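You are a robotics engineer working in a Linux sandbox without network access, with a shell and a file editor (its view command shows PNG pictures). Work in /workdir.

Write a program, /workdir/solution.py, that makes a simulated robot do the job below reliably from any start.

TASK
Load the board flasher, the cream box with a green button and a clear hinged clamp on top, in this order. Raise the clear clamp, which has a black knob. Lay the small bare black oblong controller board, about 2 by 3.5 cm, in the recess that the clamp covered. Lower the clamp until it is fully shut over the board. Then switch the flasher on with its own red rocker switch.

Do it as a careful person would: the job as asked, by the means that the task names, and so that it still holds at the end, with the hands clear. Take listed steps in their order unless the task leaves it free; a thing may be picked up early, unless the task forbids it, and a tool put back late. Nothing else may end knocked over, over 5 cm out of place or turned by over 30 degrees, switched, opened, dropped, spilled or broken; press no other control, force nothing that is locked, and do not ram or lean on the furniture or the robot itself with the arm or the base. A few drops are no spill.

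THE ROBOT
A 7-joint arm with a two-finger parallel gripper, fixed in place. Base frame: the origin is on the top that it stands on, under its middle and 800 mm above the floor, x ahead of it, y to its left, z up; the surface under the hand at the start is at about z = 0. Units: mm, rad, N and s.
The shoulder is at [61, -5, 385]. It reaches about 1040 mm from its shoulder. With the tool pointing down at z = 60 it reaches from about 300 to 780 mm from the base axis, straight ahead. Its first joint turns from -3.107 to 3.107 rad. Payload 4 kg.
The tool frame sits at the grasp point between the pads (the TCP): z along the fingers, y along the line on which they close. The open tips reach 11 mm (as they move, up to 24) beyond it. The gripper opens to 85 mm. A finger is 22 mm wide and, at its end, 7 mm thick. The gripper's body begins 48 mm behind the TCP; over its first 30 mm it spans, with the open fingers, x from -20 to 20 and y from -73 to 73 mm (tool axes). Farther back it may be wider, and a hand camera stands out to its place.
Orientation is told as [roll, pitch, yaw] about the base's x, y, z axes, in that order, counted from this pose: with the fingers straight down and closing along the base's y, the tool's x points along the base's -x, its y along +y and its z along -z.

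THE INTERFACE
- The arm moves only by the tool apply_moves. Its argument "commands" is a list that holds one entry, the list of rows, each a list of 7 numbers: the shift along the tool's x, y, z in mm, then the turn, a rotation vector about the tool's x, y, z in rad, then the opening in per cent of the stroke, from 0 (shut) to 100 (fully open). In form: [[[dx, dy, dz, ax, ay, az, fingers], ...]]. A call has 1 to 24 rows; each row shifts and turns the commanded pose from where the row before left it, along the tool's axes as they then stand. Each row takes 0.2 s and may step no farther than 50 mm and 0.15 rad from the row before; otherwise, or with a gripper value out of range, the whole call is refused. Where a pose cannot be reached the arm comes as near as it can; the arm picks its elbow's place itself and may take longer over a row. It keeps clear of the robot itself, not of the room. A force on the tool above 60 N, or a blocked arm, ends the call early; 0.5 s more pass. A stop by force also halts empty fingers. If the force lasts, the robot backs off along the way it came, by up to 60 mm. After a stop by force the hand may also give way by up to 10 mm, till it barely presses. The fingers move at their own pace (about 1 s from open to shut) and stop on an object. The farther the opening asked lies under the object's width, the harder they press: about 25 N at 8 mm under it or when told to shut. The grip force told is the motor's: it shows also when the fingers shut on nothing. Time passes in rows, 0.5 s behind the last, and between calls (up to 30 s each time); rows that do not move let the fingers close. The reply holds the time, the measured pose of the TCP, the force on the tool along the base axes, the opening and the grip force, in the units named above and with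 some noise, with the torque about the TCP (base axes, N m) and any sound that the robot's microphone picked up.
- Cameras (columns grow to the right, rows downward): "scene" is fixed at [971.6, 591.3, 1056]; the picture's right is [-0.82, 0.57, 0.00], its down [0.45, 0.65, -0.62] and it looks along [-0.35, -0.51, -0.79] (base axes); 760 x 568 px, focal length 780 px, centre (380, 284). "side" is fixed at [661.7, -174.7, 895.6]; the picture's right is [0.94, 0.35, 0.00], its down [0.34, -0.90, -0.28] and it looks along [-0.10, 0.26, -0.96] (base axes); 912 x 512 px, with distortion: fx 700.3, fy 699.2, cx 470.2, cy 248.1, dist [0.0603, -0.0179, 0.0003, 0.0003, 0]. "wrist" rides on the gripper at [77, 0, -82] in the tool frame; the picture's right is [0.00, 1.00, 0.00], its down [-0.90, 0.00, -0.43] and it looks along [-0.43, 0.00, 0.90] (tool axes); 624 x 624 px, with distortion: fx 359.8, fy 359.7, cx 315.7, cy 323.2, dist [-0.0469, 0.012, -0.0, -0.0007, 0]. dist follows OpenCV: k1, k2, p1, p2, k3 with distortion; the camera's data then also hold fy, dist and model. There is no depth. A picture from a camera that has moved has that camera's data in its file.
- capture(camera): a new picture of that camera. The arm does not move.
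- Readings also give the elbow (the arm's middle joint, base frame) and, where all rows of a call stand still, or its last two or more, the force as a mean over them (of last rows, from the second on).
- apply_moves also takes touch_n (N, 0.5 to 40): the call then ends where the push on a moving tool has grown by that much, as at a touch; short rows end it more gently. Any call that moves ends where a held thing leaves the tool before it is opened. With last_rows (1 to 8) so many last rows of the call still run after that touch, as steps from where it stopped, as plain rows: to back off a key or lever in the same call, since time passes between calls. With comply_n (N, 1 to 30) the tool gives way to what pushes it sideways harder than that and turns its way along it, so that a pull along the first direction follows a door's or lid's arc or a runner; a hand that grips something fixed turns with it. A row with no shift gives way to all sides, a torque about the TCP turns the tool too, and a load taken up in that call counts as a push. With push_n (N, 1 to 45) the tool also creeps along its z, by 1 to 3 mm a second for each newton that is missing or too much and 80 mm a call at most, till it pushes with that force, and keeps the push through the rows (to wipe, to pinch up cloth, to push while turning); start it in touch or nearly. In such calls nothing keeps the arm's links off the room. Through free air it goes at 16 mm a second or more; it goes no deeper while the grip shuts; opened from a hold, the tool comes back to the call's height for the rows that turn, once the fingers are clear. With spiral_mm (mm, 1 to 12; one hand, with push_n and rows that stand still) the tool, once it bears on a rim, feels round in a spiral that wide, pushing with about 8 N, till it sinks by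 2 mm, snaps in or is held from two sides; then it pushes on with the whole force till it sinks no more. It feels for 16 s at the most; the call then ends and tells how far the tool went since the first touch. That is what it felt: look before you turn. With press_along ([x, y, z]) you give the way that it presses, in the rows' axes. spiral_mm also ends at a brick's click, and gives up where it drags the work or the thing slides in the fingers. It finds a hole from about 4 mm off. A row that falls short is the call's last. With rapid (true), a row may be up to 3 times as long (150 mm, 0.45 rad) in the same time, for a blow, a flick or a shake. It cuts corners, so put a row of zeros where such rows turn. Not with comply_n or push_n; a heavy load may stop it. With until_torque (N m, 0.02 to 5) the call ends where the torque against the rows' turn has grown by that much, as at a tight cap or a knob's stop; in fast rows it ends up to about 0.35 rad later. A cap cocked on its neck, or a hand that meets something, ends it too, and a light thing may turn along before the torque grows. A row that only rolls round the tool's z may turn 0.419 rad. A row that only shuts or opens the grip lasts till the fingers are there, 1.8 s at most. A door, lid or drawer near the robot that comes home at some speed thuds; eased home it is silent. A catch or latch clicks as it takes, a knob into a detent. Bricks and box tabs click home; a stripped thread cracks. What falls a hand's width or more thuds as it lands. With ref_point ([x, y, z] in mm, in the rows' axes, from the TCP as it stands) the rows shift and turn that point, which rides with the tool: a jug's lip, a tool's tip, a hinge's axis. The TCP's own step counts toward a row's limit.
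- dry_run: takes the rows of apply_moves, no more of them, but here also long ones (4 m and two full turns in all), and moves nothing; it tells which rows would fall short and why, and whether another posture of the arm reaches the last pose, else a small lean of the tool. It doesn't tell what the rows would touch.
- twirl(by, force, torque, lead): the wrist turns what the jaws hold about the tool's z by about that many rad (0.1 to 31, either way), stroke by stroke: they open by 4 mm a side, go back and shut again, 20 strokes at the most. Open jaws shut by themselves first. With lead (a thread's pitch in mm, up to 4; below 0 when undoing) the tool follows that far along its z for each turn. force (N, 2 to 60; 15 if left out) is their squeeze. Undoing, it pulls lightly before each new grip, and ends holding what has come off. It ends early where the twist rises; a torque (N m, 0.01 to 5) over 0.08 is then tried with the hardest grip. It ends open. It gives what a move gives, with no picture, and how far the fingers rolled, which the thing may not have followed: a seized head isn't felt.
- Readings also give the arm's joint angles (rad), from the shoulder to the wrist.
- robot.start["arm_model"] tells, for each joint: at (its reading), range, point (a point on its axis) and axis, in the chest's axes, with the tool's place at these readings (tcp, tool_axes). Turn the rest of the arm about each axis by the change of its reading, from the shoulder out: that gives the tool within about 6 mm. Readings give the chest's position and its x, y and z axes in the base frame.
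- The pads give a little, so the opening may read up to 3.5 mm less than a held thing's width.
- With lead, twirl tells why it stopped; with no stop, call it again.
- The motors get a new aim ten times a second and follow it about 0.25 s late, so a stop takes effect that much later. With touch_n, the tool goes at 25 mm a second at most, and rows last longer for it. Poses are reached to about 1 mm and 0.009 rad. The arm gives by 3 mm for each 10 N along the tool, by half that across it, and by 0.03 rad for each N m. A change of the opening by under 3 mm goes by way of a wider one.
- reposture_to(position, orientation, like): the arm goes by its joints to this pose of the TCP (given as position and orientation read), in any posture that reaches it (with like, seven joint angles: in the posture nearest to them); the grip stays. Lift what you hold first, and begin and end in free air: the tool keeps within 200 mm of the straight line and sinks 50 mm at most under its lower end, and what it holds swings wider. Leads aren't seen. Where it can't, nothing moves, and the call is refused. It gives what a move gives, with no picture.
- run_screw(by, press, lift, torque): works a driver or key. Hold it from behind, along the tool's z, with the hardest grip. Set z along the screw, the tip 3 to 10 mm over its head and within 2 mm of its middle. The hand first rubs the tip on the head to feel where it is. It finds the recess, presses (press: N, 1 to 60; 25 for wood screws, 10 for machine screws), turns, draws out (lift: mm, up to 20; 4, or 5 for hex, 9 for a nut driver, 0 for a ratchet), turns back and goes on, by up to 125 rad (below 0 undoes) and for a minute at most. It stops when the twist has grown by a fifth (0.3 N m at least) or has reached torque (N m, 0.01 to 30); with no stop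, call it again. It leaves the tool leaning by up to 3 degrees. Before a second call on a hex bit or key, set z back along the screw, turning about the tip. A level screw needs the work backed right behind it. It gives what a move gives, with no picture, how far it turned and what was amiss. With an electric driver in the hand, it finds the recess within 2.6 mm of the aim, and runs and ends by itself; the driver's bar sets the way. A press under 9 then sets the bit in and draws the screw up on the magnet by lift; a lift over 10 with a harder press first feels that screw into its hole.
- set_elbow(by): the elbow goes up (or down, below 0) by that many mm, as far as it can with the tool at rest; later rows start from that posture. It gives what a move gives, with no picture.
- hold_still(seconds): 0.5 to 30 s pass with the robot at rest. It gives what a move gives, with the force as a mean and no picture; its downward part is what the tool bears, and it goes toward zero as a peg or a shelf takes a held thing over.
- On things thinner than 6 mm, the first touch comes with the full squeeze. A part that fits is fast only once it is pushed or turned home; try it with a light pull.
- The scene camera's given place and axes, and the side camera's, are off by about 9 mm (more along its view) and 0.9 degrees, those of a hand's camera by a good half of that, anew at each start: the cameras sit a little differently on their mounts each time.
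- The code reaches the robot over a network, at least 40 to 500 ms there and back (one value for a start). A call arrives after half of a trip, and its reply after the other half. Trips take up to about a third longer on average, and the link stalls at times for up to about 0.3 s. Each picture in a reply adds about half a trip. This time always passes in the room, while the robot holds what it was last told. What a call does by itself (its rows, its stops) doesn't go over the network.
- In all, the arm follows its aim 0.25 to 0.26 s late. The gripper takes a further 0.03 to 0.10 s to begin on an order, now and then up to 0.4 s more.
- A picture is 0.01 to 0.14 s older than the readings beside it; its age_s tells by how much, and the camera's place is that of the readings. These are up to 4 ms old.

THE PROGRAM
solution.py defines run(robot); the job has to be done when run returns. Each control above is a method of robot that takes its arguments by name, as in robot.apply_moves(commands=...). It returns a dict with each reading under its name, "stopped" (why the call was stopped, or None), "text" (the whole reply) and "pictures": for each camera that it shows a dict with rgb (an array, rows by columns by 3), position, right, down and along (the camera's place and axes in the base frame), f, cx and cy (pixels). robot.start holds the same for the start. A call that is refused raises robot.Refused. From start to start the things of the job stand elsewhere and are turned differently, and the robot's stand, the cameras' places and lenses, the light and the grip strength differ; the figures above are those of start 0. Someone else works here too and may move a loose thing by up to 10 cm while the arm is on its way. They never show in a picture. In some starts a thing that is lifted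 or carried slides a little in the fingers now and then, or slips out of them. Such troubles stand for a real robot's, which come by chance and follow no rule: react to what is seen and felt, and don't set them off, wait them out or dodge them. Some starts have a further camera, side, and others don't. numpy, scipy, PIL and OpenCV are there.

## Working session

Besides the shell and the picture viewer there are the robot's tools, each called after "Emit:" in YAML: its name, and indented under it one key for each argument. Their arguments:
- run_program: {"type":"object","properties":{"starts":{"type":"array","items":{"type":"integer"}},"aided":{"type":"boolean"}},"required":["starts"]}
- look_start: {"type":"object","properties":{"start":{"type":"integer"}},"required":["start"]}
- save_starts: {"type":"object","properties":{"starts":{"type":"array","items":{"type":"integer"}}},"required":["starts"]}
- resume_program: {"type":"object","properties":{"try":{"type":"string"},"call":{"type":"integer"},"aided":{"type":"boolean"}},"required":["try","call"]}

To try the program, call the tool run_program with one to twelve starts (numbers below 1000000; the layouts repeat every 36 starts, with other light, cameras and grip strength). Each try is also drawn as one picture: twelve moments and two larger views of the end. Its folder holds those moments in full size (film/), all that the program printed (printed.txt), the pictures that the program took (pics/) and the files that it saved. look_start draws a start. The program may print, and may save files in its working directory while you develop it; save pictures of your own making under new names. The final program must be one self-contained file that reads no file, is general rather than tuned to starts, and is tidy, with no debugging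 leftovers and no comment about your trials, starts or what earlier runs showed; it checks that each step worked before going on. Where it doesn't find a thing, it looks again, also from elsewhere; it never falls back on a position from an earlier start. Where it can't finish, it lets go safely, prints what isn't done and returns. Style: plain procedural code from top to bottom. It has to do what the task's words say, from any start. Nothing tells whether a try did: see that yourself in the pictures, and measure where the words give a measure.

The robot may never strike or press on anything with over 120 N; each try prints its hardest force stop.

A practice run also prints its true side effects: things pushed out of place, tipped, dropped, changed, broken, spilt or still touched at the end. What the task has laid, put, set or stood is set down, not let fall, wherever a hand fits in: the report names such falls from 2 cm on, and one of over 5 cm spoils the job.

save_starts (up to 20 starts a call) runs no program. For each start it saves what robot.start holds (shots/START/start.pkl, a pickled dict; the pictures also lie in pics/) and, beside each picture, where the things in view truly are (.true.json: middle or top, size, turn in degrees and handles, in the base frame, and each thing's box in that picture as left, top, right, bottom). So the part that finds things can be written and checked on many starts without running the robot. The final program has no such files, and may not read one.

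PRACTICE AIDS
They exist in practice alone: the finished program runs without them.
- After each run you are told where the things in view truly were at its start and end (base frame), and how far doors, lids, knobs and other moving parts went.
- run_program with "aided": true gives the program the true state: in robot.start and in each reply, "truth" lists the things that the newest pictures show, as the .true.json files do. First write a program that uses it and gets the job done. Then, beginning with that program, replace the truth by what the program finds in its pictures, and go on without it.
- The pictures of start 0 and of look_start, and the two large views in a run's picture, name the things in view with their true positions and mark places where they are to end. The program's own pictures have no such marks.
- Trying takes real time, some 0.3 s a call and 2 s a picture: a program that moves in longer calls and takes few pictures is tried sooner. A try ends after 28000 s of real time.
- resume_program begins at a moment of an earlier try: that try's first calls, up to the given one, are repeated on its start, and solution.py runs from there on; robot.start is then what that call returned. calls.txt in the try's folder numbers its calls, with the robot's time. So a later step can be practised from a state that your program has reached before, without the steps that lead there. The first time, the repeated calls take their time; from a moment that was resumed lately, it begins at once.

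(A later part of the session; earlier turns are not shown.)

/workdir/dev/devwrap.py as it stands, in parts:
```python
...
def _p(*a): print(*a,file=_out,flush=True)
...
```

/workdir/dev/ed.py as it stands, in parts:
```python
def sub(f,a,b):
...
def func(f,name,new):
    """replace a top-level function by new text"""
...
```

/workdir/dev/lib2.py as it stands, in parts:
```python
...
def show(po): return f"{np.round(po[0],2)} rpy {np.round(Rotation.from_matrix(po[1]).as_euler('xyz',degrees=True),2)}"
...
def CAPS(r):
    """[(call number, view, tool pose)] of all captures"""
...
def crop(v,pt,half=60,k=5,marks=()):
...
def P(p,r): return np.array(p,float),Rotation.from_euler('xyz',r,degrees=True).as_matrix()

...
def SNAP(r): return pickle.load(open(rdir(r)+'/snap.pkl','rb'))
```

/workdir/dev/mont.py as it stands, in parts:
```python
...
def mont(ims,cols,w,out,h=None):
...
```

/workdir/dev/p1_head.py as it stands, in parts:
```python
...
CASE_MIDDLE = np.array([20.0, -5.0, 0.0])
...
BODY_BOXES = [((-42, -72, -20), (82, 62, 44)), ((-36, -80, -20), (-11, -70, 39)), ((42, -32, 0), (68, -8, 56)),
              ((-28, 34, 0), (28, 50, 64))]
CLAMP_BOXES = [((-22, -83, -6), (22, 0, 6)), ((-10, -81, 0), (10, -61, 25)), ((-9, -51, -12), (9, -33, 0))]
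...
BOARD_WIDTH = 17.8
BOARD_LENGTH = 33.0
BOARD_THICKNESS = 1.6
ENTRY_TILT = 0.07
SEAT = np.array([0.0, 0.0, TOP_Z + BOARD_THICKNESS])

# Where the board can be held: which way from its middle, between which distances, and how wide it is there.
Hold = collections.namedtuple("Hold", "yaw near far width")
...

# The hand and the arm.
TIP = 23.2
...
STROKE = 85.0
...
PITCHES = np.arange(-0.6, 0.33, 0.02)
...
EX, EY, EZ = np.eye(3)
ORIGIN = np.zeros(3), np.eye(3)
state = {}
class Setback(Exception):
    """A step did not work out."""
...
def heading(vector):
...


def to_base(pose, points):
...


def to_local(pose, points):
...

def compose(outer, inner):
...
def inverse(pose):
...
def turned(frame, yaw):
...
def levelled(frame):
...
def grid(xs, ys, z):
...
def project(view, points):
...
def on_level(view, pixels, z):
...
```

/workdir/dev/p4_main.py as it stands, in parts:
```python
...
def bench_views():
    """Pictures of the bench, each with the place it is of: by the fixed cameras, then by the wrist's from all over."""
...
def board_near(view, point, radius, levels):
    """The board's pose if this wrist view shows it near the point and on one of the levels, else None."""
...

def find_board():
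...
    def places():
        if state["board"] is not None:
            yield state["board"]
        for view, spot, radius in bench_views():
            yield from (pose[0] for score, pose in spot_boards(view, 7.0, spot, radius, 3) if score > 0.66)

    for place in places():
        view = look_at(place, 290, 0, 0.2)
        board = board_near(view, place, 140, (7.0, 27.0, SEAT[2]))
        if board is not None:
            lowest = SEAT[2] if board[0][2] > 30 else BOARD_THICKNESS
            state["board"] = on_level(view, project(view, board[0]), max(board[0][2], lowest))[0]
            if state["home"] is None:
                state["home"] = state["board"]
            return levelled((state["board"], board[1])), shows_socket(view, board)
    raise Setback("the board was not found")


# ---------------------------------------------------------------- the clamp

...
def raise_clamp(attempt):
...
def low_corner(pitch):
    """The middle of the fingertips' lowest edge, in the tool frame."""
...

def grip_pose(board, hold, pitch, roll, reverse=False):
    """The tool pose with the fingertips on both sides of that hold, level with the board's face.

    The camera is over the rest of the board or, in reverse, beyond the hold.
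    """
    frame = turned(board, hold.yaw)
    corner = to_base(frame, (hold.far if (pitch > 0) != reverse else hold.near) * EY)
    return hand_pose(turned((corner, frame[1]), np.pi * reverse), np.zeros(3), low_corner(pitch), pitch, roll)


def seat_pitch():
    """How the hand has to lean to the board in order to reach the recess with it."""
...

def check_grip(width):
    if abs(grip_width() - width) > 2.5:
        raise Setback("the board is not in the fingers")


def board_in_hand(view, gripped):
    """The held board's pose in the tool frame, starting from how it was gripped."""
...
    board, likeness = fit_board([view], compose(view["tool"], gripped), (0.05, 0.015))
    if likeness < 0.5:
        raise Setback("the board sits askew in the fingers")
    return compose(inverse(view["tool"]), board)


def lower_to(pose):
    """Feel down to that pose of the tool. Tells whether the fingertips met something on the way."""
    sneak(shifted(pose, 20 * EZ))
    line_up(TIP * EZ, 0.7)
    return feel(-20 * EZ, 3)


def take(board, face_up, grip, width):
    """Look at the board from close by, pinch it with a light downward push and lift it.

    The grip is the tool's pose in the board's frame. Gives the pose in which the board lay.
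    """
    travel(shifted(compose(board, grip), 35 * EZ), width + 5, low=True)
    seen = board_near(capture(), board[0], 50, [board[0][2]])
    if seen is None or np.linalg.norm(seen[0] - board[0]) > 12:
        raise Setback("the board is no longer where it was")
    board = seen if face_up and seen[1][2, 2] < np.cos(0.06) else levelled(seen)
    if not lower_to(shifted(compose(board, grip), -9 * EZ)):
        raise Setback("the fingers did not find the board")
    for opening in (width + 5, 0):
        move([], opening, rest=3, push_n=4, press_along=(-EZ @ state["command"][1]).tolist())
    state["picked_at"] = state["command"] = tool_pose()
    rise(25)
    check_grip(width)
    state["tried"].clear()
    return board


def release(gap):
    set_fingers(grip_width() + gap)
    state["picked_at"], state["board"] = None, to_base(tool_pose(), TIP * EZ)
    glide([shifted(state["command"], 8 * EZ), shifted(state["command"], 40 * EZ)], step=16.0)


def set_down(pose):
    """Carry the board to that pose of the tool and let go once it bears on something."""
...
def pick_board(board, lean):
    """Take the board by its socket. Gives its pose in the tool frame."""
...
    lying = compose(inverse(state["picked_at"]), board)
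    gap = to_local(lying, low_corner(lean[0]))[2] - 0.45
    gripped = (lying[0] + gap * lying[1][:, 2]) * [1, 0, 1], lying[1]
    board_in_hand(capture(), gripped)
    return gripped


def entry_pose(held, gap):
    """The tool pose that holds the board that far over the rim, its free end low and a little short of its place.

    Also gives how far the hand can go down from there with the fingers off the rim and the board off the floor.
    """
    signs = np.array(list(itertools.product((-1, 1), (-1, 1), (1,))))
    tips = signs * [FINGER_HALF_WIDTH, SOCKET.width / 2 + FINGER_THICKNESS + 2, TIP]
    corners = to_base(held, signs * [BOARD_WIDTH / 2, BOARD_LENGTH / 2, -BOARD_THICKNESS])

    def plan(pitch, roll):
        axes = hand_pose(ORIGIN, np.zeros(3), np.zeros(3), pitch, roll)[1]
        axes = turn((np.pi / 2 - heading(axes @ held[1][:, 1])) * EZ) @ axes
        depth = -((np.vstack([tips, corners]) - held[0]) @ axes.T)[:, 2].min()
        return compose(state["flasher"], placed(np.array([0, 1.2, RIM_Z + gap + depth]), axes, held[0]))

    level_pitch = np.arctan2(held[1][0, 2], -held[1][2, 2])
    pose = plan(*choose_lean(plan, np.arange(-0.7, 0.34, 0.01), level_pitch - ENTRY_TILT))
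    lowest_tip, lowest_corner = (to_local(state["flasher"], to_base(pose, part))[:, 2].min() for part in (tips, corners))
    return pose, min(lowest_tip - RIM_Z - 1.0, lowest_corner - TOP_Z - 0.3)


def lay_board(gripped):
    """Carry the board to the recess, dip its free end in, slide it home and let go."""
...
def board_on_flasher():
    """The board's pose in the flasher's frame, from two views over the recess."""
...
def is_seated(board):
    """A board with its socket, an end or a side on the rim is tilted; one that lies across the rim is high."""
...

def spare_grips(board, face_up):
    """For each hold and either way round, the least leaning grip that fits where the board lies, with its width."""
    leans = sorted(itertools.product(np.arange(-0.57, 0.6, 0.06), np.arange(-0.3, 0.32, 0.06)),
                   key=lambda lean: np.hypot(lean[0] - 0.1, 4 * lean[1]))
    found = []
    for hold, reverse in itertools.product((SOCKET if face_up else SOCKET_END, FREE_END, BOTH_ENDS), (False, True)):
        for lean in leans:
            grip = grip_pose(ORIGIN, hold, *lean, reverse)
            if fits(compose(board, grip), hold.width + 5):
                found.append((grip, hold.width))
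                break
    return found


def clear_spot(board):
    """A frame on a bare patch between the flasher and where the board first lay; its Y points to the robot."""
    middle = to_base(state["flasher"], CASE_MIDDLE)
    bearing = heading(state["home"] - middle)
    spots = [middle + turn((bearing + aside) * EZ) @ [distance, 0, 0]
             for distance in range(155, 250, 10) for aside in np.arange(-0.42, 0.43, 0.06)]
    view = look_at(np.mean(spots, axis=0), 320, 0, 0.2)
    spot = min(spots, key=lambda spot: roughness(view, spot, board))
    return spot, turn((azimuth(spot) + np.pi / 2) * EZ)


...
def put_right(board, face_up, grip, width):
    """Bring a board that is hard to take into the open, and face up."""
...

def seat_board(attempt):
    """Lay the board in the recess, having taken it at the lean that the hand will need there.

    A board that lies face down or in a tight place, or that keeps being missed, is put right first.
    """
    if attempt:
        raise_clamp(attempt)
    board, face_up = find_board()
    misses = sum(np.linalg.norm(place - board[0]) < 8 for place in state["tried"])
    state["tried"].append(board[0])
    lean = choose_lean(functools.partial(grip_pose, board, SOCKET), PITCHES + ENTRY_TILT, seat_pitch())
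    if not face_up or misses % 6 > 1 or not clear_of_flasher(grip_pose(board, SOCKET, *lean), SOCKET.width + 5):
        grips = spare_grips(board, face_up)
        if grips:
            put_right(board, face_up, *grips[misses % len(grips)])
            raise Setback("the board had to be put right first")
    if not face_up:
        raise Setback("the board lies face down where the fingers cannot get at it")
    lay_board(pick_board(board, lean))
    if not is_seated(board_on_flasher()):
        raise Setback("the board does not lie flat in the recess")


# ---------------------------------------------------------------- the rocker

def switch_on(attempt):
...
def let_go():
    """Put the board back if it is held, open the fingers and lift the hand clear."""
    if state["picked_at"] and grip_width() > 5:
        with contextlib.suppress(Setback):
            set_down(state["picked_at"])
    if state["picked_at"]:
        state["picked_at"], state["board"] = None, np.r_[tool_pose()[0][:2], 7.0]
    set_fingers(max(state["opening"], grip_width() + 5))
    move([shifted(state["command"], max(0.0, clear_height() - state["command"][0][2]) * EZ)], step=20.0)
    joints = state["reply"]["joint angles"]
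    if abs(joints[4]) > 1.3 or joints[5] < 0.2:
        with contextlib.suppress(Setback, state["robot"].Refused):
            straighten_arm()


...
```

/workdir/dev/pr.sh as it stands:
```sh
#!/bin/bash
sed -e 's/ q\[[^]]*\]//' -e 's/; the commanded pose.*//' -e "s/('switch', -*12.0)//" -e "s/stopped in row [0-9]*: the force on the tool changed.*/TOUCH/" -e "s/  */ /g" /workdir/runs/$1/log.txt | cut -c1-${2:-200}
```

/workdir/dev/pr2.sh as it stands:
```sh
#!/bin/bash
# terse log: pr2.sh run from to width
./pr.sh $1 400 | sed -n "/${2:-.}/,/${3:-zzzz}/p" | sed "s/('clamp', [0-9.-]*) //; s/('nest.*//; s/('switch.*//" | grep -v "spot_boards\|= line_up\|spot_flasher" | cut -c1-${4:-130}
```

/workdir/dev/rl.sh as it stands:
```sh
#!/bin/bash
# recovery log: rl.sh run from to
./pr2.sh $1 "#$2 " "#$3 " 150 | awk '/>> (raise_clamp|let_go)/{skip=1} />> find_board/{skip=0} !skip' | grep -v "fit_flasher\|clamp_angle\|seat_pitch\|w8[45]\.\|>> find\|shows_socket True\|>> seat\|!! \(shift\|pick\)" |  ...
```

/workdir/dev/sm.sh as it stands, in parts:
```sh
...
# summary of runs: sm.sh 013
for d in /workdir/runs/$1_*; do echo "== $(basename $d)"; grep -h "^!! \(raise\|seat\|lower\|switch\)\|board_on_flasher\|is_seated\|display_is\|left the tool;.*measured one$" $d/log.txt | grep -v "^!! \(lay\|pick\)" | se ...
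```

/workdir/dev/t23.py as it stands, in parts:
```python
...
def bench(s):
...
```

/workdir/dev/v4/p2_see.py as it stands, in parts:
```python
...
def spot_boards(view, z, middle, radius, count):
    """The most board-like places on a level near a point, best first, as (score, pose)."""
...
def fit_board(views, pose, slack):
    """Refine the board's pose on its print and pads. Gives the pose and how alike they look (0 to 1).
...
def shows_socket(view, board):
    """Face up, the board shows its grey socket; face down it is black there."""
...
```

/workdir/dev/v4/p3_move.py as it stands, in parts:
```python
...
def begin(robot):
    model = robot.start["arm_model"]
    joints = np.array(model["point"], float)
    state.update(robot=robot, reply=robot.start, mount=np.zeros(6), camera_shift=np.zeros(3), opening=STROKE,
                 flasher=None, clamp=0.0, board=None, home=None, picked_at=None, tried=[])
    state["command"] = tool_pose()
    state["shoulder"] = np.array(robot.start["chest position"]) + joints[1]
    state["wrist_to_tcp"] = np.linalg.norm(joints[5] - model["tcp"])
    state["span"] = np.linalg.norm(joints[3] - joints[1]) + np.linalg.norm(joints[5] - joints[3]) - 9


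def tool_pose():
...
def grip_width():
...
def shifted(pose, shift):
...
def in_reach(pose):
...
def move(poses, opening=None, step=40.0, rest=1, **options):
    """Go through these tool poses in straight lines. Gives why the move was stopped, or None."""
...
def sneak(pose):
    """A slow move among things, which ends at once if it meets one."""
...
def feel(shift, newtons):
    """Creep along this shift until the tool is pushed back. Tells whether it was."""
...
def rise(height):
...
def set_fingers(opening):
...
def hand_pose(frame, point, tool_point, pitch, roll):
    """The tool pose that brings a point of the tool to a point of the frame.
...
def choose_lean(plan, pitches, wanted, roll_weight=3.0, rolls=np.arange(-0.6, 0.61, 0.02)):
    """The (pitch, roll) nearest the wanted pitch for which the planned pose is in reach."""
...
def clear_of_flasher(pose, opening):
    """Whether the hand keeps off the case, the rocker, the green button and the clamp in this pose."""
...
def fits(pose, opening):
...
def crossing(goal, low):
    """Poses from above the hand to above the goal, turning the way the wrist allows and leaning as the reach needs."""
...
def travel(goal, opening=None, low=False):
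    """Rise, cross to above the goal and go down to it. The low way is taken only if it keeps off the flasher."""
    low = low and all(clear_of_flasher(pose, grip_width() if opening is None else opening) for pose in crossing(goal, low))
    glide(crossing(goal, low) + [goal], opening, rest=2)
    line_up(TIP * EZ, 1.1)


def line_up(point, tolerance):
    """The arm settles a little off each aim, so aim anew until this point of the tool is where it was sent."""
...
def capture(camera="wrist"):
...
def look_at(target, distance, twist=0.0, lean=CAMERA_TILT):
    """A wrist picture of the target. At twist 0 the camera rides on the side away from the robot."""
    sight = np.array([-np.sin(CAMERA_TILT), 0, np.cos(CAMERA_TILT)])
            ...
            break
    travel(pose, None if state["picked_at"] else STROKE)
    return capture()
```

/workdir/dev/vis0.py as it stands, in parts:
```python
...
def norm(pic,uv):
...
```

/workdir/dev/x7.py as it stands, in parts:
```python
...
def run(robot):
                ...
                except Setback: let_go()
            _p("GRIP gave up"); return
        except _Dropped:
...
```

```bash
cd /workdir/dev; ./rl.sh 023_start8 86 140 | awk '/capture/{if($0~/board/){k=$0;sub(/#[0-9]+/,"",k); if(k==last)next; last=k}}1' ; echo ......;  ./rl.sh 023_start8 287 350 | awk '/capture/{if($0~/board/){k=$0;sub(/#[0-9]+/,"",k); if(k==last)next; last=k}}1'
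```

```text
 #86 capture ('board', 38.0, 7, [819.0, 102.0, 49.0], [44.0, 54.0]) 
 = fit_board ([818.56 101. 44.37] rpy [-3.9 -3.4 37.2] 0.903)
>> shift_board
 #89 capture ('board', 33.0, 7, [819.0, 104.0, 48.0], [44.0, 53.0]) 
 #90 [810.7, 112.0, 106.8] [0.004, 0.391, 2.223] F[-0.01, 0.24, -0.03] w13.6 
 = fit_board ([818.96 103.41 47.39] rpy [-6.7 -2.5 33.1] 0.903)
 #92 [808.7, 117.7, 82.3] [-0.045, 0.508, 2.127] F[-0.09, -0.1, 0.0] w13.6 
 #93 [809.0, 117.5, 71.2] [-0.045, 0.508, 2.127] F[-0.3, -0.5, 1.5] w13.6 TOUCH
 #94 [809.1, 117.1, 71.2] [-0.047, 0.508, 2.126] F[-1.18, 0.02, 3.21] w13.6 
 #95 [809.2, 117.4, 71.2] [-0.051, 0.51, 2.126] F[0.06, 0.44, 3.76] w13.6 
 #96 [808.4, 116.9, 93.0] [-0.047, 0.508, 2.126] F[1.3, 0.0, 0.4] w13.6 
!! seat_board the board is not in the fingers
 #112 capture ('board', 53.0, 8, [812.0, 103.0, 48.0], [43.0, 53.0]) 
 = fit_board ([811.03 102.83 41.82] rpy [-3.5 -3.1 52.9] 0.902)
>> pick_board
 #113 [806.9, 106.2, 105.9] [-0.042, 0.087, 2.491] F[-0.02, -0.01, 0.22] w13.3 
 = fit_board ([812.04 103.39 46.36] rpy [-7.6 -0.4 53.1] 0.894)
 #115 [804.1, 109.1, 80.9] [-0.049, 0.221, 2.496] F[-0.13, -0.12, 0.19] w13.3 
 #116 [803.2, 108.4, 80.6] [-0.049, 0.221, 2.494] F[-0.11, -0.3, 0.01] w13.3 
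 #117 [803.0, 109.3, 68.8] [-0.049, 0.221, 2.496] F[-0.7, 0.7, 0.3] w13.4 TOUCH
 #118 [803.0, 108.4, 68.9] [-0.049, 0.221, 2.494] F[-1.09, -0.06, 3.09] w13.4 
 #119 [802.6, 106.6, 68.5] [-0.047, 0.224, 2.492] F[-1.48, -1.14, 3.46] w0.0 
 #120 [802.1, 108.1, 92.0] [-0.049, 0.224, 2.494] F[0.6, -0.1, -0.5] w0.0 
!! seat_board the board is not in the fingers
 #131 capture ('board', 169.0, 173, [773.0, 78.0, 1.0], [-3.0, 6.0]) 
 = fit_board ([772.3 72.69 7.79] rpy [-30.9 -18.1 -4.8] 0.705)
 = shows_socket False
!! seat_board the board lies face down where the fingers cannot get at it
......
 #287 capture ('board', -16.0, 16, [836.0, 74.0, 52.0], [45.0, 59.0]) 
 = fit_board ([836.3 74.1 51.62] rpy [ -5.4 10.8 -15.6] 0.926)
>> pick_board
 #288 [836.2, 83.1, 112.0] [-0.066, -0.452, 1.333] F[0.01, -0.13, -0.24] w13.1 
 #289 [836.8, 82.5, 111.6] [-0.061, -0.447, 1.325] F[0.31, -0.13, 0.24] w13.1 
!! seat_board the board is no longer where it was
 = fit_board ([836.17 74.11 51.41] rpy [ 1.9 7.4 -15.4] 0.923)
>> pick_board
 #302 [836.4, 82.3, 111.9] [-0.065, -0.447, 1.332] F[-0.24, 0.05, 0.1] w14.3 
!! seat_board the board is no longer where it was
 = fit_board ([836.38 73.91 51.34] rpy [ 3.2 7.6 -15.4] 0.928)
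>> shift_board
 #317 [831.1, 61.3, 110.8] [0.064, 0.384, -1.813] F[-0.39, 0.27, -0.02] w22.8 
 = fit_board ([836.43 74.11 50.87] rpy [-13.1 11.6 -16. ] 0.898)
 #319 [830.4, 62.2, 106.3] [0.033, 0.349, -1.828] F[0.3, 0.6, -0.2] w22.8 out of reach, approached as far as the arm can: row 2 (row 2: joint 4
!! seat_board the arm fell short
 = fit_board ([835.99 73.79 50. ] rpy [ 1. 6.8 -15.2] 0.927)
>> shift_board
 #332 [831.2, 68.9, 109.5] [-0.119, -0.15, 1.326] F[-0.09, 0.27, 0.12] w22.5 
!! seat_board the board is no longer where it was
 = fit_board ([836.15 74.2 50.67] rpy [ -0.1 8.4 -15.4] 0.926)
>> shift_board
 #348 [833.2, 74.7, 110.7] [0.003, 0.447, 2.878] F[0.51, -0.01, -0.16] w38.1 
 = fit_board ([836.29 73.74 51.14] rpy [-11.7 13.5 -15.9] 0.901)
 #350 [838.2, 77.2, 88.3] [0.183, 0.23, 2.949] F[0.9, -0.2, -0.4] w38.1 out of reach, approached as far as the arm can: row 4 (row 4: joint 4 a
```

```bash
cd /workdir/dev; for r in $(ls ../runs | grep "^01[0-9]\|^02[03]"); do grep -B1 "left the tool" ../runs/$r/log.txt | grep -v "^!!\|^--" | grep -B1 "left the tool" | sed 's/ q\[[^]]*\]//; s/; the commanded.*//; s/stopped in //; s/: the held thing left the tool//; s/F\[[^]]*\]//; s/  */ /g' | grep -v "^--" | paste - - | grep -v "w0\.[0-9].*w0\.\|capture\|=" | sed "s/^/$r /" | cut -c1-200; done
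```

```text
010_start5 >> lay_board	 #40 t102.8 [846.2, 88.3, 106.3] [-0.004, -0.417, 0.601] w0.1 row 18
012_start5 >> lay_board	 #40 t113.0 [635.5, -2.7, 101.8] [0.002, -0.227, 1.539] w0.2 row 9
013_start17 >> let_go	 #94 t243.7 [560.9, 53.0, 174.4] [-0.007, 0.159, -2.913] w0.0 row 11
013_start17  #105 t275.8 [616.0, -20.8, 30.3] [-0.021, 0.012, 1.548] w5.7 	 #106 t278.0 [614.0, -20.5, 52.8] [-0.015, 0.012, 1.55] w0.0 row 3
013_start17  #115 t316.0 [603.5, -20.7, 31.1] [-0.023, -0.005, 1.67] w5.2 	 #116 t317.3 [602.3, -20.8, 49.6] [-0.023, -0.005, 1.67] w0.0 row 3
014_start3  #43 t96.5 [485.4, 49.3, 56.1] [0.0, 0.152, 2.368] w32.8 	 #44 t98.2 [506.5, 46.7, 61.1] [0.019, 0.119, 2.67] w0.0 row 6
014_start3  #136 t320.2 [646.5, 21.3, 52.0] [0.0, 0.55, 3.021] w17.1 	 #137 t321.9 [653.8, -30.6, 58.2] [-0.002, 0.543, 3.021] w0.0 row 6
015_start12  #77 t199.4 [565.7, -117.3, 51.9] [0.0, 0.08, 0.183] w7.5 	 #78 t201.6 [620.1, -72.4, 35.8] [0.002, 0.077, 0.19] w0.0 row 8
016_start20 >> lay_board	 #99 t223.6 [803.1, -88.7, 100.8] [-0.061, 0.129, 2.531] w0.1 row 24
016_start3  #63 t154.1 [645.6, 9.1, 91.2] [-0.016, 0.152, -0.248] w7.3 	 #64 t155.6 [641.0, 11.4, 38.5] [0.019, 0.157, -0.117] w0.3 row 5
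016_start8  #91 t230.1 [760.2, 70.7, 23.7] [0.002, 0.147, 3.026] w41.1 	 #92 t231.6 [761.9, 72.2, 26.7] [0.002, 0.147, 3.026] w32.6 row 3
019_start44 >> lay_board	 #45 t119.3 [623.6, -29.8, 69.6] [0.052, -0.103, 3.052] w0.1 row 10
019_start50 >> lay_board	 #44 t105.6 [549.8, -46.8, 62.6] [0.024, -0.047, -1.503] w0.1 row 7
019_start50  #71 t179.9 [596.0, 5.9, 46.7] [0.002, 1.002, 3.136] w18.2 	 #72 t182.7 [598.3, 6.9, 76.3] [0.782, 0.541, -2.047] w0.0 row 11
019_start50  #89 t231.1 [615.8, 2.5, 175.4] [-0.169, 0.024, -1.138] w17.6 	 #90 t234.7 [612.4, 7.5, 62.6] [-0.004, 0.473, 0.017] w0.0 row 15
019_start50 >> lay_board	 #208 t576.1 [698.5, -100.3, 99.7] [0.042, -0.038, 1.113] w0.2 row 15
019_start57  #42 t100.2 [647.9, 5.5, 101.5] [-0.079, 0.003, 2.934] w8.7 	 #43 t102.2 [684.0, 16.0, 102.2] [-0.077, -0.082, 2.276] w0.2 row 8
020_start21  #317 t796.2 [564.8, -42.8, 26.8] [0.012, -0.078, 3.084] w8.7 	 #318 t797.6 [563.0, -42.1, 49.5] [0.019, -0.075, 3.084] w0.0 row 3
023_start21  #113 t260.4 [690.8, 1.2, 70.7] [0.12, -0.009, -0.777] w23.3 	 #114 t262.0 [689.9, 1.8, 71.5] [0.118, -0.009, -0.777] w0.0 row 2
023_start21  #211 t511.5 [689.6, 5.9, 72.6] [-0.007, 0.089, -2.182] w7.2 	 #212 t513.2 [691.7, 3.3, 97.1] [0.003, 0.093, -2.189] w0.2 row 3
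023_start21  #259 t618.0 [692.6, -5.9, 72.6] [0.0, 0.263, -0.558] w8.5 	 #260 t619.5 [692.9, -4.9, 97.6] [0.0, 0.264, -0.557] w0.0 row 3
023_start3  #118 t269.8 [778.4, -22.4, 74.4] [0.316, -0.316, 0.655] w13.9 	 #119 t271.2 [777.9, -23.8, 75.5] [0.314, -0.316, 0.654] w0.0 row 1
```

```bash
cd /workdir/dev; grep -o "#[0-9]* capture ('clamp', [-0-9.]*" ../runs/023_start3/log.txt | awk '{if($4!=l)print; l=$4}'; ./pr.sh 023_start3 170 | sed -n '/#156 /,/#182 /p' | grep -v "= \|capture"; grep -c . ../runs/023_start8/calls.txt; python3 - <<'E'
import os,glob
for r,n in (('023_start8',290),):
    print(sorted(os.listdir(f'../runs/{r}/pics'))[-60::2])
E
```

```text
#24 capture ('clamp', 103.9
#60 capture ('clamp', 104.0
#75 capture ('clamp', 104.1
#100 capture ('clamp', 104.2
#126 capture ('clamp', 104.3
#180 capture ('clamp', 104.4
#194 capture ('clamp', 101.0
#217 capture ('clamp', 92.1
 #157 t351.8 [766.8, 5.7, 239.7] [0.007, 0.435, -3.128] F[0.03, -0.48, 0.02] w84.8 
 #159 t355.4 [791.1, -31.1, 206.9] [-0.136, 0.057, 1.95] F[-0.11, 0.11, 0.15] w84.8 
>> find_board
 #161 t359.2 [794.1, -11.7, 236.6] [0.004, 0.195, 3.129] F[-0.08, -0.12, -0.02] w84.8 
>> shift_board
 #163 t370.8 [628.2, 42.2, 214.5] [0.003, 0.197, -3.063] F[-0.38, 0.39, 0.19] w84.8 
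 #164 t372.0 [629.6, 40.2, 215.4] [0.003, 0.197, -3.063] F[0.05, -0.05, -0.03] w84.8 
 #166 t379.0 [792.5, 18.2, 106.4] [-0.061, -0.032, 0.829] F[-0.7, 0.2, 0.0] w22.6 
 #167 t380.2 [792.5, 18.7, 106.3] [-0.063, -0.028, 0.833] F[-0.03, 0.15, 0.03] w22.6 
 #169 t383.1 [793.4, 18.6, 84.3] [-0.063, -0.028, 0.833] F[-0.23, 0.23, 0.08] w22.6 
 #170 t384.3 [794.7, 18.8, 84.5] [-0.063, -0.028, 0.833] F[-0.18, 0.27, 0.1] w22.6 
 #171 t387.4 [796.5, 20.0, 71.1] [-0.063, -0.028, 0.833] F[-1.0, 0.3, 0.7] w22.6 TOUCH
 #172 t388.6 [796.8, 19.7, 71.0] [-0.066, -0.028, 0.832] F[-0.8, 0.17, 3.26] w22.6 
 #173 t390.4 [796.4, 22.2, 73.5] [-0.056, -0.028, 0.832] F[-0.3, 2.27, 4.37] w0.0 
 #174 t391.5 [796.6, 20.9, 79.4] [-0.059, -0.029, 0.832] F[0.3, 1.0, 1.4] w0.0 stopped in row 2: the held thing left the tool
!! shift_board stopped in row 2: the held thing left the tool
!! seat_board stopped in row 2: the held thing left the tool
>> let_go
 #175 t393.1 [795.2, 20.7, 76.8] [-0.057, -0.026, 0.831] F[0.18, 0.08, -0.23] w6.0 
 #176 t394.9 [795.3, 20.0, 172.6] [-0.058, -0.026, 0.832] F[0.2, 0.1, -0.4] w6.0 
>> seat_board
>> raise_clamp
>> find_flasher
 #177 t401.4 [791.7, 38.2, 196.8] [0.04, 0.113, -2.84] F[-0.6, -0.3, -0.7] w84.9 
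 #178 t404.2 [789.9, 42.8, 205.2] [0.136, 0.052, -1.927] F[0.09, -0.08, -0.16] w84.9 
 #179 t405.4 [789.4, 42.1, 208.0] [0.136, 0.052, -1.927] F[-0.2, 0.21, 0.42] w84.9 
 #181 t408.9 [767.7, 5.3, 239.6] [0.001, 0.436, -3.128] F[0.19, -0.26, -0.08] w84.9 
463
['422_wrist.json', '428_wrist.json', '430_wrist.json', '432_wrist.json', '435_wrist.json', '437_wrist.json', '443_wrist.json', '445_wrist.json', '447_wrist.json', '449_wrist.json', '451_wrist.json', '454_wrist.json', '460_wrist.json', '463_wrist.json', '465_wrist.json', '467_wrist.json', '469_wrist.json', '471_wrist.json', '477_wrist.json', '479_wrist.json', '482_wrist.json', '484_wrist.json', '487_wrist.json', '489_wrist.json', '495_wrist.json', '497_wrist.json', '499_wrist.json', '501_wrist.json', '503_wrist.json', '507_wrist.json']
```

```bash
cd /workdir/dev; cat lib2.py; grep -n "^ *#\(28[5-9]\|29[0-2]\) " ../runs/023_start8/log.txt | cut -c1-100; sed -n '285,292p' ../runs/023_start8/calls.txt
```

```text
exec(open('/workdir/dev/p1_head.py').read()+open('/workdir/dev/p2_see.py').read()+open('/workdir/dev/p3_move.py').read())
import json,glob,pickle,time,sys
from PIL import Image
np.set_printoptions(precision=2,suppress=True,linewidth=160)
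def show(po): return f"{np.round(po[0],2)} rpy {np.round(Rotation.from_matrix(po[1]).as_euler('xyz',degrees=True),2)}"
def rdir(r): return f'/workdir/runs/{r}'
def PV(r,n,cam='wrist'):
    p=json.load(open(f'{rdir(r)}/pics/{n:03d}_{cam}.json'));p['rgb']=np.array(Image.open(f'{rdir(r)}/pics/{n:03d}_{cam}.png').convert('RGB'))
    return make_view(p,(0,0) if cam=='wrist' else None,85)
def LOG(r):
    log,m=pickle.load(open(rdir(r)+'/log.pkl','rb'));state['mount']=m;state['camera_shift']=SNAP(r)[max(SNAP(r))]['camera_shift'] if int(r[:3])>9 else np.zeros(3);return log
def TP(log,n):
    state['reply']=[l[3] for l in log if l[0]<=n and 'position' in l[3]][-1];return tool_pose()
def CAPS(r):
    """[(call number, view, tool pose)] of all captures"""
    log=LOG(r);fs=sorted(f for f in glob.glob(rdir(r)+'/pics/*.png') if '/000_' not in f)
    ns=[l[0] for l in log if l[1]=='capture'];assert len(ns)==len(fs),(len(ns),len(fs))
    R= {n:(f,PV(r,int(f.split('/')[-1].split('_')[0]),f.split('_')[-1][:-4]),TP(log,n) if n>2 else None) for n,f in zip(ns,fs)}
    for n,(f,v,t) in R.items():
        if v['tool'] is not None: v['tool']=t;TP(log,n);v['opening']=grip_width()
    return R
from mont import mont
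def crop(v,pt,half=60,k=5,marks=()):
    c=project(v,np.array(pt,float)).round().astype(int)
    im=Image.fromarray(v['rgb']).crop((c[0]-half,c[1]-half,c[0]+half,c[1]+half)).resize((2*half*k,)*2,Image.BICUBIC)
    a=np.array(im)
    for pts,col in marks:
        px=((project(v,pts)-c+half+.5)*k-.5)*16
        cv2.polylines(a,[px.round().astype(np.int32)],True,col,1,cv2.LINE_AA,4)
    return Image.fromarray(a)
def rect(po,x0,x1,y0,y1,z): return to_base(po,[[x0,y0,z],[x1,y0,z],[x1,y1,z],[x0,y1,z]])
def P(p,r): return np.array(p,float),Rotation.from_euler('xyz',r,degrees=True).as_matrix()

@functools.cache
def SNAP(r): return pickle.load(open(rdir(r)+'/snap.pkl','rb'))
566:   #285 t769.5 [841.3, 89.1, 190.1] [0.004, 0.237, -3.018] F[0.05, 0.1, -0.29] w85.3 q[ 0.11  1.
567:   #286 t770.6 [841.2, 89.2, 192.4] [0.004, 0.237, -3.018] F[0.04, 0.0, 0.31] w85.3 q[ 0.11  1.2
568:   #287 capture ('clamp', 94.6) ('board', -16.0, 16, [836.0, 74.0, 52.0], [45.0, 59.0]) ('nest',
576:   #288 t785.7 [836.2, 83.1, 112.0] [-0.066, -0.452, 1.333] F[0.01, -0.13, -0.24] w13.1 q[-0.07 
577:   #289 t786.9 [836.8, 82.5, 111.6] [-0.061, -0.447, 1.325] F[0.31, -0.13, 0.24] w13.1 q[-0.06  
578:   #290 capture ('clamp', 94.6) ('board', -16.0, 16, [836.0, 74.0, 52.0], [45.0, 59.0]) ('nest',
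583:   #291 t788.8 [836.8, 82.5, 112.0] [-0.061, -0.447, 1.326] F[-0.06, 0.12, -0.07] w18.5 q[-0.06 
584:   #292 t790.3 [836.6, 82.2, 174.5] [-0.061, -0.447, 1.326] F[0.0, -0.6, 0.8] w18.5 q[-0.06  1.3
285 769.5 s apply_moves
286 770.6 s apply_moves
287 770.7 s capture
288 785.7 s apply_moves
289 786.9 s apply_moves
290 787.0 s capture
291 788.8 s apply_moves
292 790.3 s apply_moves
```

```bash
cd /workdir/dev; cat > t31.py <<'E'
exec(open('lib2.py').read());exec(open('p4_main.py').read())
ims=[]
for r,ns,pt in (('023_start8',(287,290),(836,74,52)),('023_start8',(131,),(773,78,2)),('023_start21',(126,),(686,1,47))):
    C=CAPS(r)
    for n in ns:
        v=C[n][1];ims.append(crop(v,pt,90 if n==290 else 60,3))
        if n==290:
            print([ (s,show(p)) for s,p in spot_boards(v,51.5,np.array(pt,float),50,2)])
            p,l=fit_board([v],P((836.3,74.1,51.6),(0,0,-15.6)),(4,.2));print(show(p),l)
mont(ims,4,380,'z.png')
E
python3 t31.py
```

```text
[(np.float32(0.5674557), '[834.8  68.   51.5] rpy [  0.    0.  172.5]'), (np.float32(0.34843943), '[843.6  92.   51.5] rpy [ 0.   0.  52.5]')]
[836.22  74.13  51.12] rpy [-10.44  11.58 -15.54] 0.8738414830990283
```

View /workdir/dev/z.png

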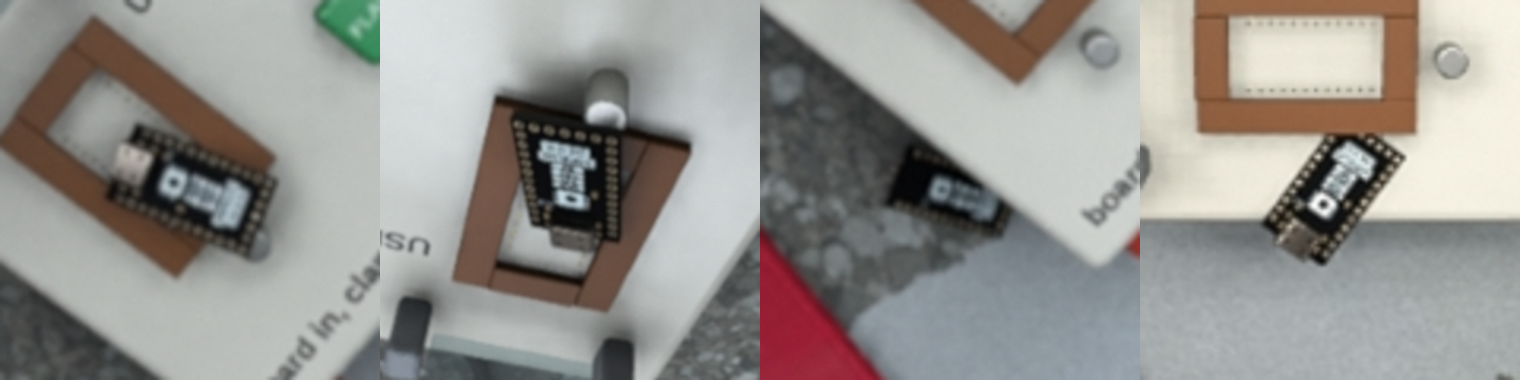

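```bash
cd /workdir/dev; cat > t32.py <<'E'
exec(open('lib2.py').read());exec(open('p4_main.py').read())
ims=[]
r='023_start21';C=CAPS(r);S=SNAP(r)
v=C[126][1];fl=S[126]['flasher']
def flat(v,po,x0,x1,y0,y1,z,k):
    g=grid(np.arange(x0,x1,1/k),np.arange(y1,y0,-1/k),z);px=project(v,to_base(po,g)).astype(np.float32)
    a=cv2.remap(v['rgb'],px[...,0],px[...,1],cv2.INTER_CUBIC)
    for y in range(int(np.ceil(y0/5))*5,y1,5):
        cv2.line(a,(0,int((y1-y)*k)),(14,int((y1-y)*k)),(255,0,0));cv2.putText(a,str(y),(16,int((y1-y)*k)+4),0,0.4,(255,0,0))
    for x in range(int(np.ceil(x0/5))*5,x1,5): cv2.line(a,(int((x-x0)*k),0),(int((x-x0)*k),14),(255,0,0))
    return Image.fromarray(a)
ims.append(flat(v,fl,-15,15,-48,-18,52,14))
n=[n for n in C if 30<n<40][-1];v=C[n][1];print(n)
b=board_near(v,np.array([499,-21,7.]),50,[7]);print(show(b))
ims.append(flat(v,b,-12,12,0,24,3.2,17))
r='023_start3';C=CAPS(r);v=C[82][1];b=fit_board([v],P((786.6,-11.3,49.9),(0,0,118.5)),(0.01,.001))[0]
ims.append(flat(v,b,-12,12,0,24,3.2,17))
mont(ims,3,410,'z.png')
E
python3 t32.py
```

```text
36
[498.92 -20.63   6.3 ] rpy [   0.28    0.55 -137.79]
```

View /workdir/dev/z.png

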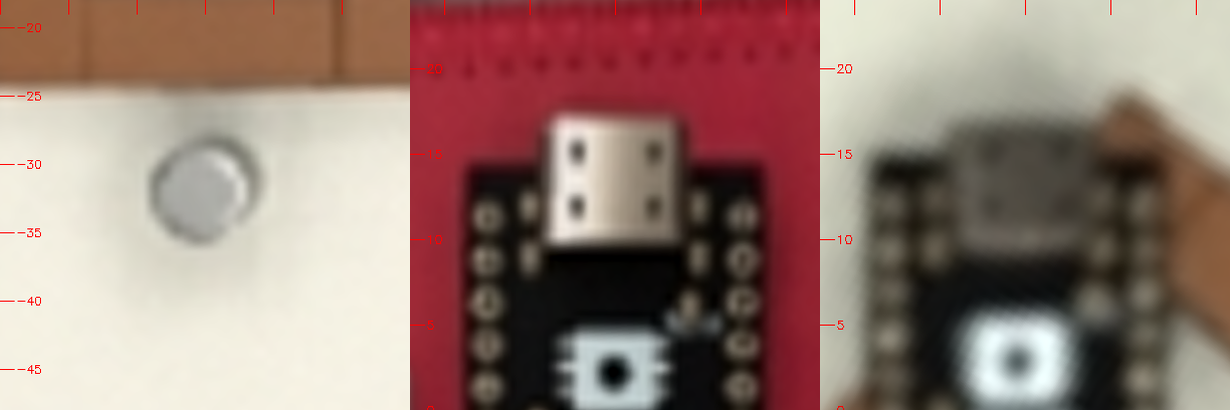

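```bash
cd /workdir/dev; python3 - <<'E'
exec(open('ed.py').read())
f='p1_head.py'
s=open(f).read();a=s.index('# Where the board can be held');b=s.index('# The hand and the arm.')
s=s[:a]+'''# Where the board can be held: how far along it, how the fingers are turned to it, and how wide it is there.
Hold = collections.namedtuple("Hold", "along yaw width")
SOCKET = Hold(12.25, 0.0, 8.8)
SOCKET_HOLDS = [SOCKET, Hold(12.25, np.pi, 8.8), Hold(13.4, np.pi / 2, 7.5), Hold(13.4, -np.pi / 2, 7.5)]
EDGE_HOLDS = [Hold(12.25, 0.0, BOARD_WIDTH), Hold(12.25, np.pi, BOARD_WIDTH),
              Hold(-10.0, np.pi, BOARD_WIDTH), Hold(-10.0, 0.0, BOARD_WIDTH),
              Hold(0.0, np.pi / 2, BOARD_LENGTH), Hold(0.0, -np.pi / 2, BOARD_LENGTH)]

'''+s[b:]
open(f,'w').write(s)
sub(f,"((-28, 34, 0), (28, 50, 64))]","((-28, 34, 0), (28, 50, 64)), ((-5, -37, 0), (5, -27, 54))]")
f='p3_move.py'
sub(f,"home=None, picked_at=None,","home=None, held=None,")
sub(f,'None if state["picked_at"] else STROKE','None if state["held"] else STROKE')
sub(f,'''    low = low and all(clear_of_flasher(pose, grip_width() if opening is None else opening) for pose in crossing(goal, low))
''','''    width = grip_width() if opening is None else opening
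    low = low and all(clear_of_flasher(pose, width) for pose in crossing(goal, low))
''')
f='p4_main.py'
func(f,'board_near','''def board_near(view, point, radius, levels, least_likeness=0.65):
    """The board's pose if this wrist view shows it near the point and on one of the levels, else None."""
    score, pose = max((spot_boards(view, z, point, radius, 1)[0] for z in levels), key=lambda found: found[0])
    if score > 0.6:
        pose, likeness = fit_board([view], pose, (4, 0.2))
        if likeness > least_likeness:
            return pose
    return None


def over_case(point):
    return bool(np.all(np.abs(to_local(state["flasher"], point) - CASE_MIDDLE)[:2] < [60, 65]))
''')
func(f,'find_board','''def find_board():
    """Look for the board where it last was, then all over the bench. Gives its level pose and whether it is face up."""
    def places():
        if state["board"] is not None:
            yield state["board"]
        for view, spot, radius in bench_views():
            yield from (pose[0] for score, pose in spot_boards(view, 7.0, spot, radius, 3) if score > 0.66)

    for place in places():
        for lean, least_likeness in ((0.2, 0.78), (0.7, 0.65)):
            view = look_at(place, 290, 0, lean)
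            board = board_near(view, place, 140, (7.0, 27.0, SEAT[2]), least_likeness)
            if board is not None:
                pixel = project(view, board[0])
                lowest = SEAT[2] if over_case(on_level(view, pixel, SEAT[2])[0]) else BOARD_THICKNESS
                state["board"] = on_level(view, pixel, max(board[0][2], lowest))[0]
                level = levelled((state["board"], board[1]))
                state["home"] = state["home"] or level
                return level, shows_socket(view, board)
    raise Setback("the board was not found")
''')
func(f,'grip_pose','''def grip_pose(board, hold, pitch, roll):
    """The tool pose with the fingertips on both sides of that hold, level with the board's face."""
    frame = turned((to_base(board, hold.along * EY), board[1]), hold.yaw)
    return hand_pose(frame, (3.75 if pitch > 0 else -3.75) * EY, low_corner(pitch), pitch, roll)
''')
func(f,'check_grip','')
sub(f,'''    check_grip(SOCKET.width)
    board, likeness''','''    if abs(grip_width() - SOCKET.width) > 2.5:
        raise Setback("the fingers do not hold the board's socket")
    board, likeness''')
func(f,'lower_to','')
func(f,'take','''def take(board, face_up, grip, width):
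    """Look at the board from close by, feel down to it, pinch it with a light downward push and lift it.

    The grip is the tool's pose in the board's frame. Gives the pose in which the board lay.
    """
    travel(shifted(compose(board, grip), 35 * EZ), width + 5, low=True)
    view = capture()
    seen, likeness = fit_board([view], board_near(view, board[0], 50, [board[0][2]]) or board, (4, 0.2))
    if likeness < 0.65 or np.linalg.norm(seen[0] - board[0]) > 12:
        raise Setback("the board is no longer where it was")
    tilted = face_up and seen[1][2, 2] < np.cos(0.06) and in_reach(compose(seen, grip))
    board = seen if tilted else levelled(seen)
    sneak(shifted(compose(board, grip), 11 * EZ))
    line_up(TIP * EZ, 0.7)
    if feel(-18 * EZ, 3):
        for opening in (width + 5, 0):
            move([], opening, rest=3, push_n=4, press_along=(-EZ @ state["command"][1]).tolist())
        state["command"] = tool_pose()
    else:
        set_fingers(0)
    state["held"] = compose(inverse(tool_pose()), board)
    rise(25)
    if grip_width() < 4:
        raise Setback("the board is not in the fingers")
    state["tried"].clear()
    return board
''')
sub(f,'state["picked_at"], state["board"] = None, to_base','state["held"], state["board"] = None, to_base')
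sub(f,'''    board = take(board, True, grip_pose(ORIGIN, SOCKET, *lean), SOCKET.width)
    lying = compose(inverse(state["picked_at"]), board)
''','''    take(board, True, grip_pose(ORIGIN, SOCKET, *lean), SOCKET.width)
    lying = state["held"]
''')
sub(f,'''    lowest_tip, lowest_corner = (to_local(state["flasher"], to_base(pose, part))[:, 2].min() for part in (tips, corners))
''','''    hand = compose(inverse(state["flasher"]), pose)
    lowest_tip, lowest_corner = to_base(hand, tips)[:, 2].min(), to_base(hand, corners)[:, 2].min()
''')
func(f,'spare_grips','''def spare_grips(board, holds):
    """For each hold, the least leaning grip that fits where the board lies, with its width."""
    leans = sorted(itertools.product(np.arange(-0.57, 0.6, 0.06), np.arange(-0.12, 0.13, 0.06)),
                   key=lambda lean: np.hypot(lean[0] - 0.1, 4 * lean[1]))
    found = []
    for hold in holds:
        for lean in leans:
            pose = grip_pose(board, hold, *lean)
            if all(fits(shifted(pose, height * EZ), hold.width + 5) for height in (0, 20, 40)):
                found.append((grip_pose(ORIGIN, hold, *lean), hold.width))
                break
    return found
''')
sub(f,'heading(state["home"] - middle)','heading(state["home"][0] - middle)')
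func(f,'seat_board','''def seat_board(attempt):
    """Lay the board in the recess, having taken it at the lean that the hand will need there.

    A board that lies face down or in a tight place, or that keeps being missed, is put right first.
    """
    if attempt:
        raise_clamp(attempt)
    board, face_up = find_board()
    misses = sum(np.linalg.norm(place - board[0]) < 8 for place in state["tried"])
    state["tried"].append(board[0])
    lean = choose_lean(functools.partial(grip_pose, board, SOCKET), PITCHES + ENTRY_TILT, seat_pitch())
    overhangs = over_case(board[0]) and not over_case(to_base(board, 15 * EY))
    by_socket = face_up and not overhangs
    plain_tries = 2 if by_socket and clear_of_flasher(grip_pose(board, SOCKET, *lean), SOCKET.width + 5) else 0
    if misses >= plain_tries:
        grips = spare_grips(board, SOCKET_HOLDS + EDGE_HOLDS if by_socket else EDGE_HOLDS)
        if grips:
            put_right(board, face_up, *grips[(misses - plain_tries) % len(grips)])
            raise Setback("the board had to be put right first")
    if not face_up:
        raise Setback("the board lies face down where the fingers cannot get at it")
    lay_board(pick_board(board, lean))
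    if not is_seated(board_on_flasher()):
        raise Setback("the board does not lie flat in the recess")
''')
sub(f,'''    """Put the board back if it is held, open the fingers and lift the hand clear."""
    if state["picked_at"] and grip_width() > 5:
        with contextlib.suppress(Setback):
            set_down(state["picked_at"])
    if state["picked_at"]:
        state["picked_at"], state["board"] =''','''    """Put the board back where it first lay if it is held, open the fingers and lift the hand clear."""
    if state["held"] and grip_width() > 4:
        with contextlib.suppress(Setback):
            set_down(compose(state["home"], inverse(state["held"])))
    if state["held"]:
        state["held"], state["board"] =''')
sub('x7.py','state["picked_at"]','state["held"]')
sub('x7.py','_p("GRIP gave up"); return','_p("GRIP gave up"); return')
E
grep -n "picked_at\|check_grip\|lower_to" p?_*.py devwrap.py; awk 'length>120{print FILENAME": "FNR}' p?_*.py; EXTRA=x7.py ./mk.sh
```

```text
(no output)
```

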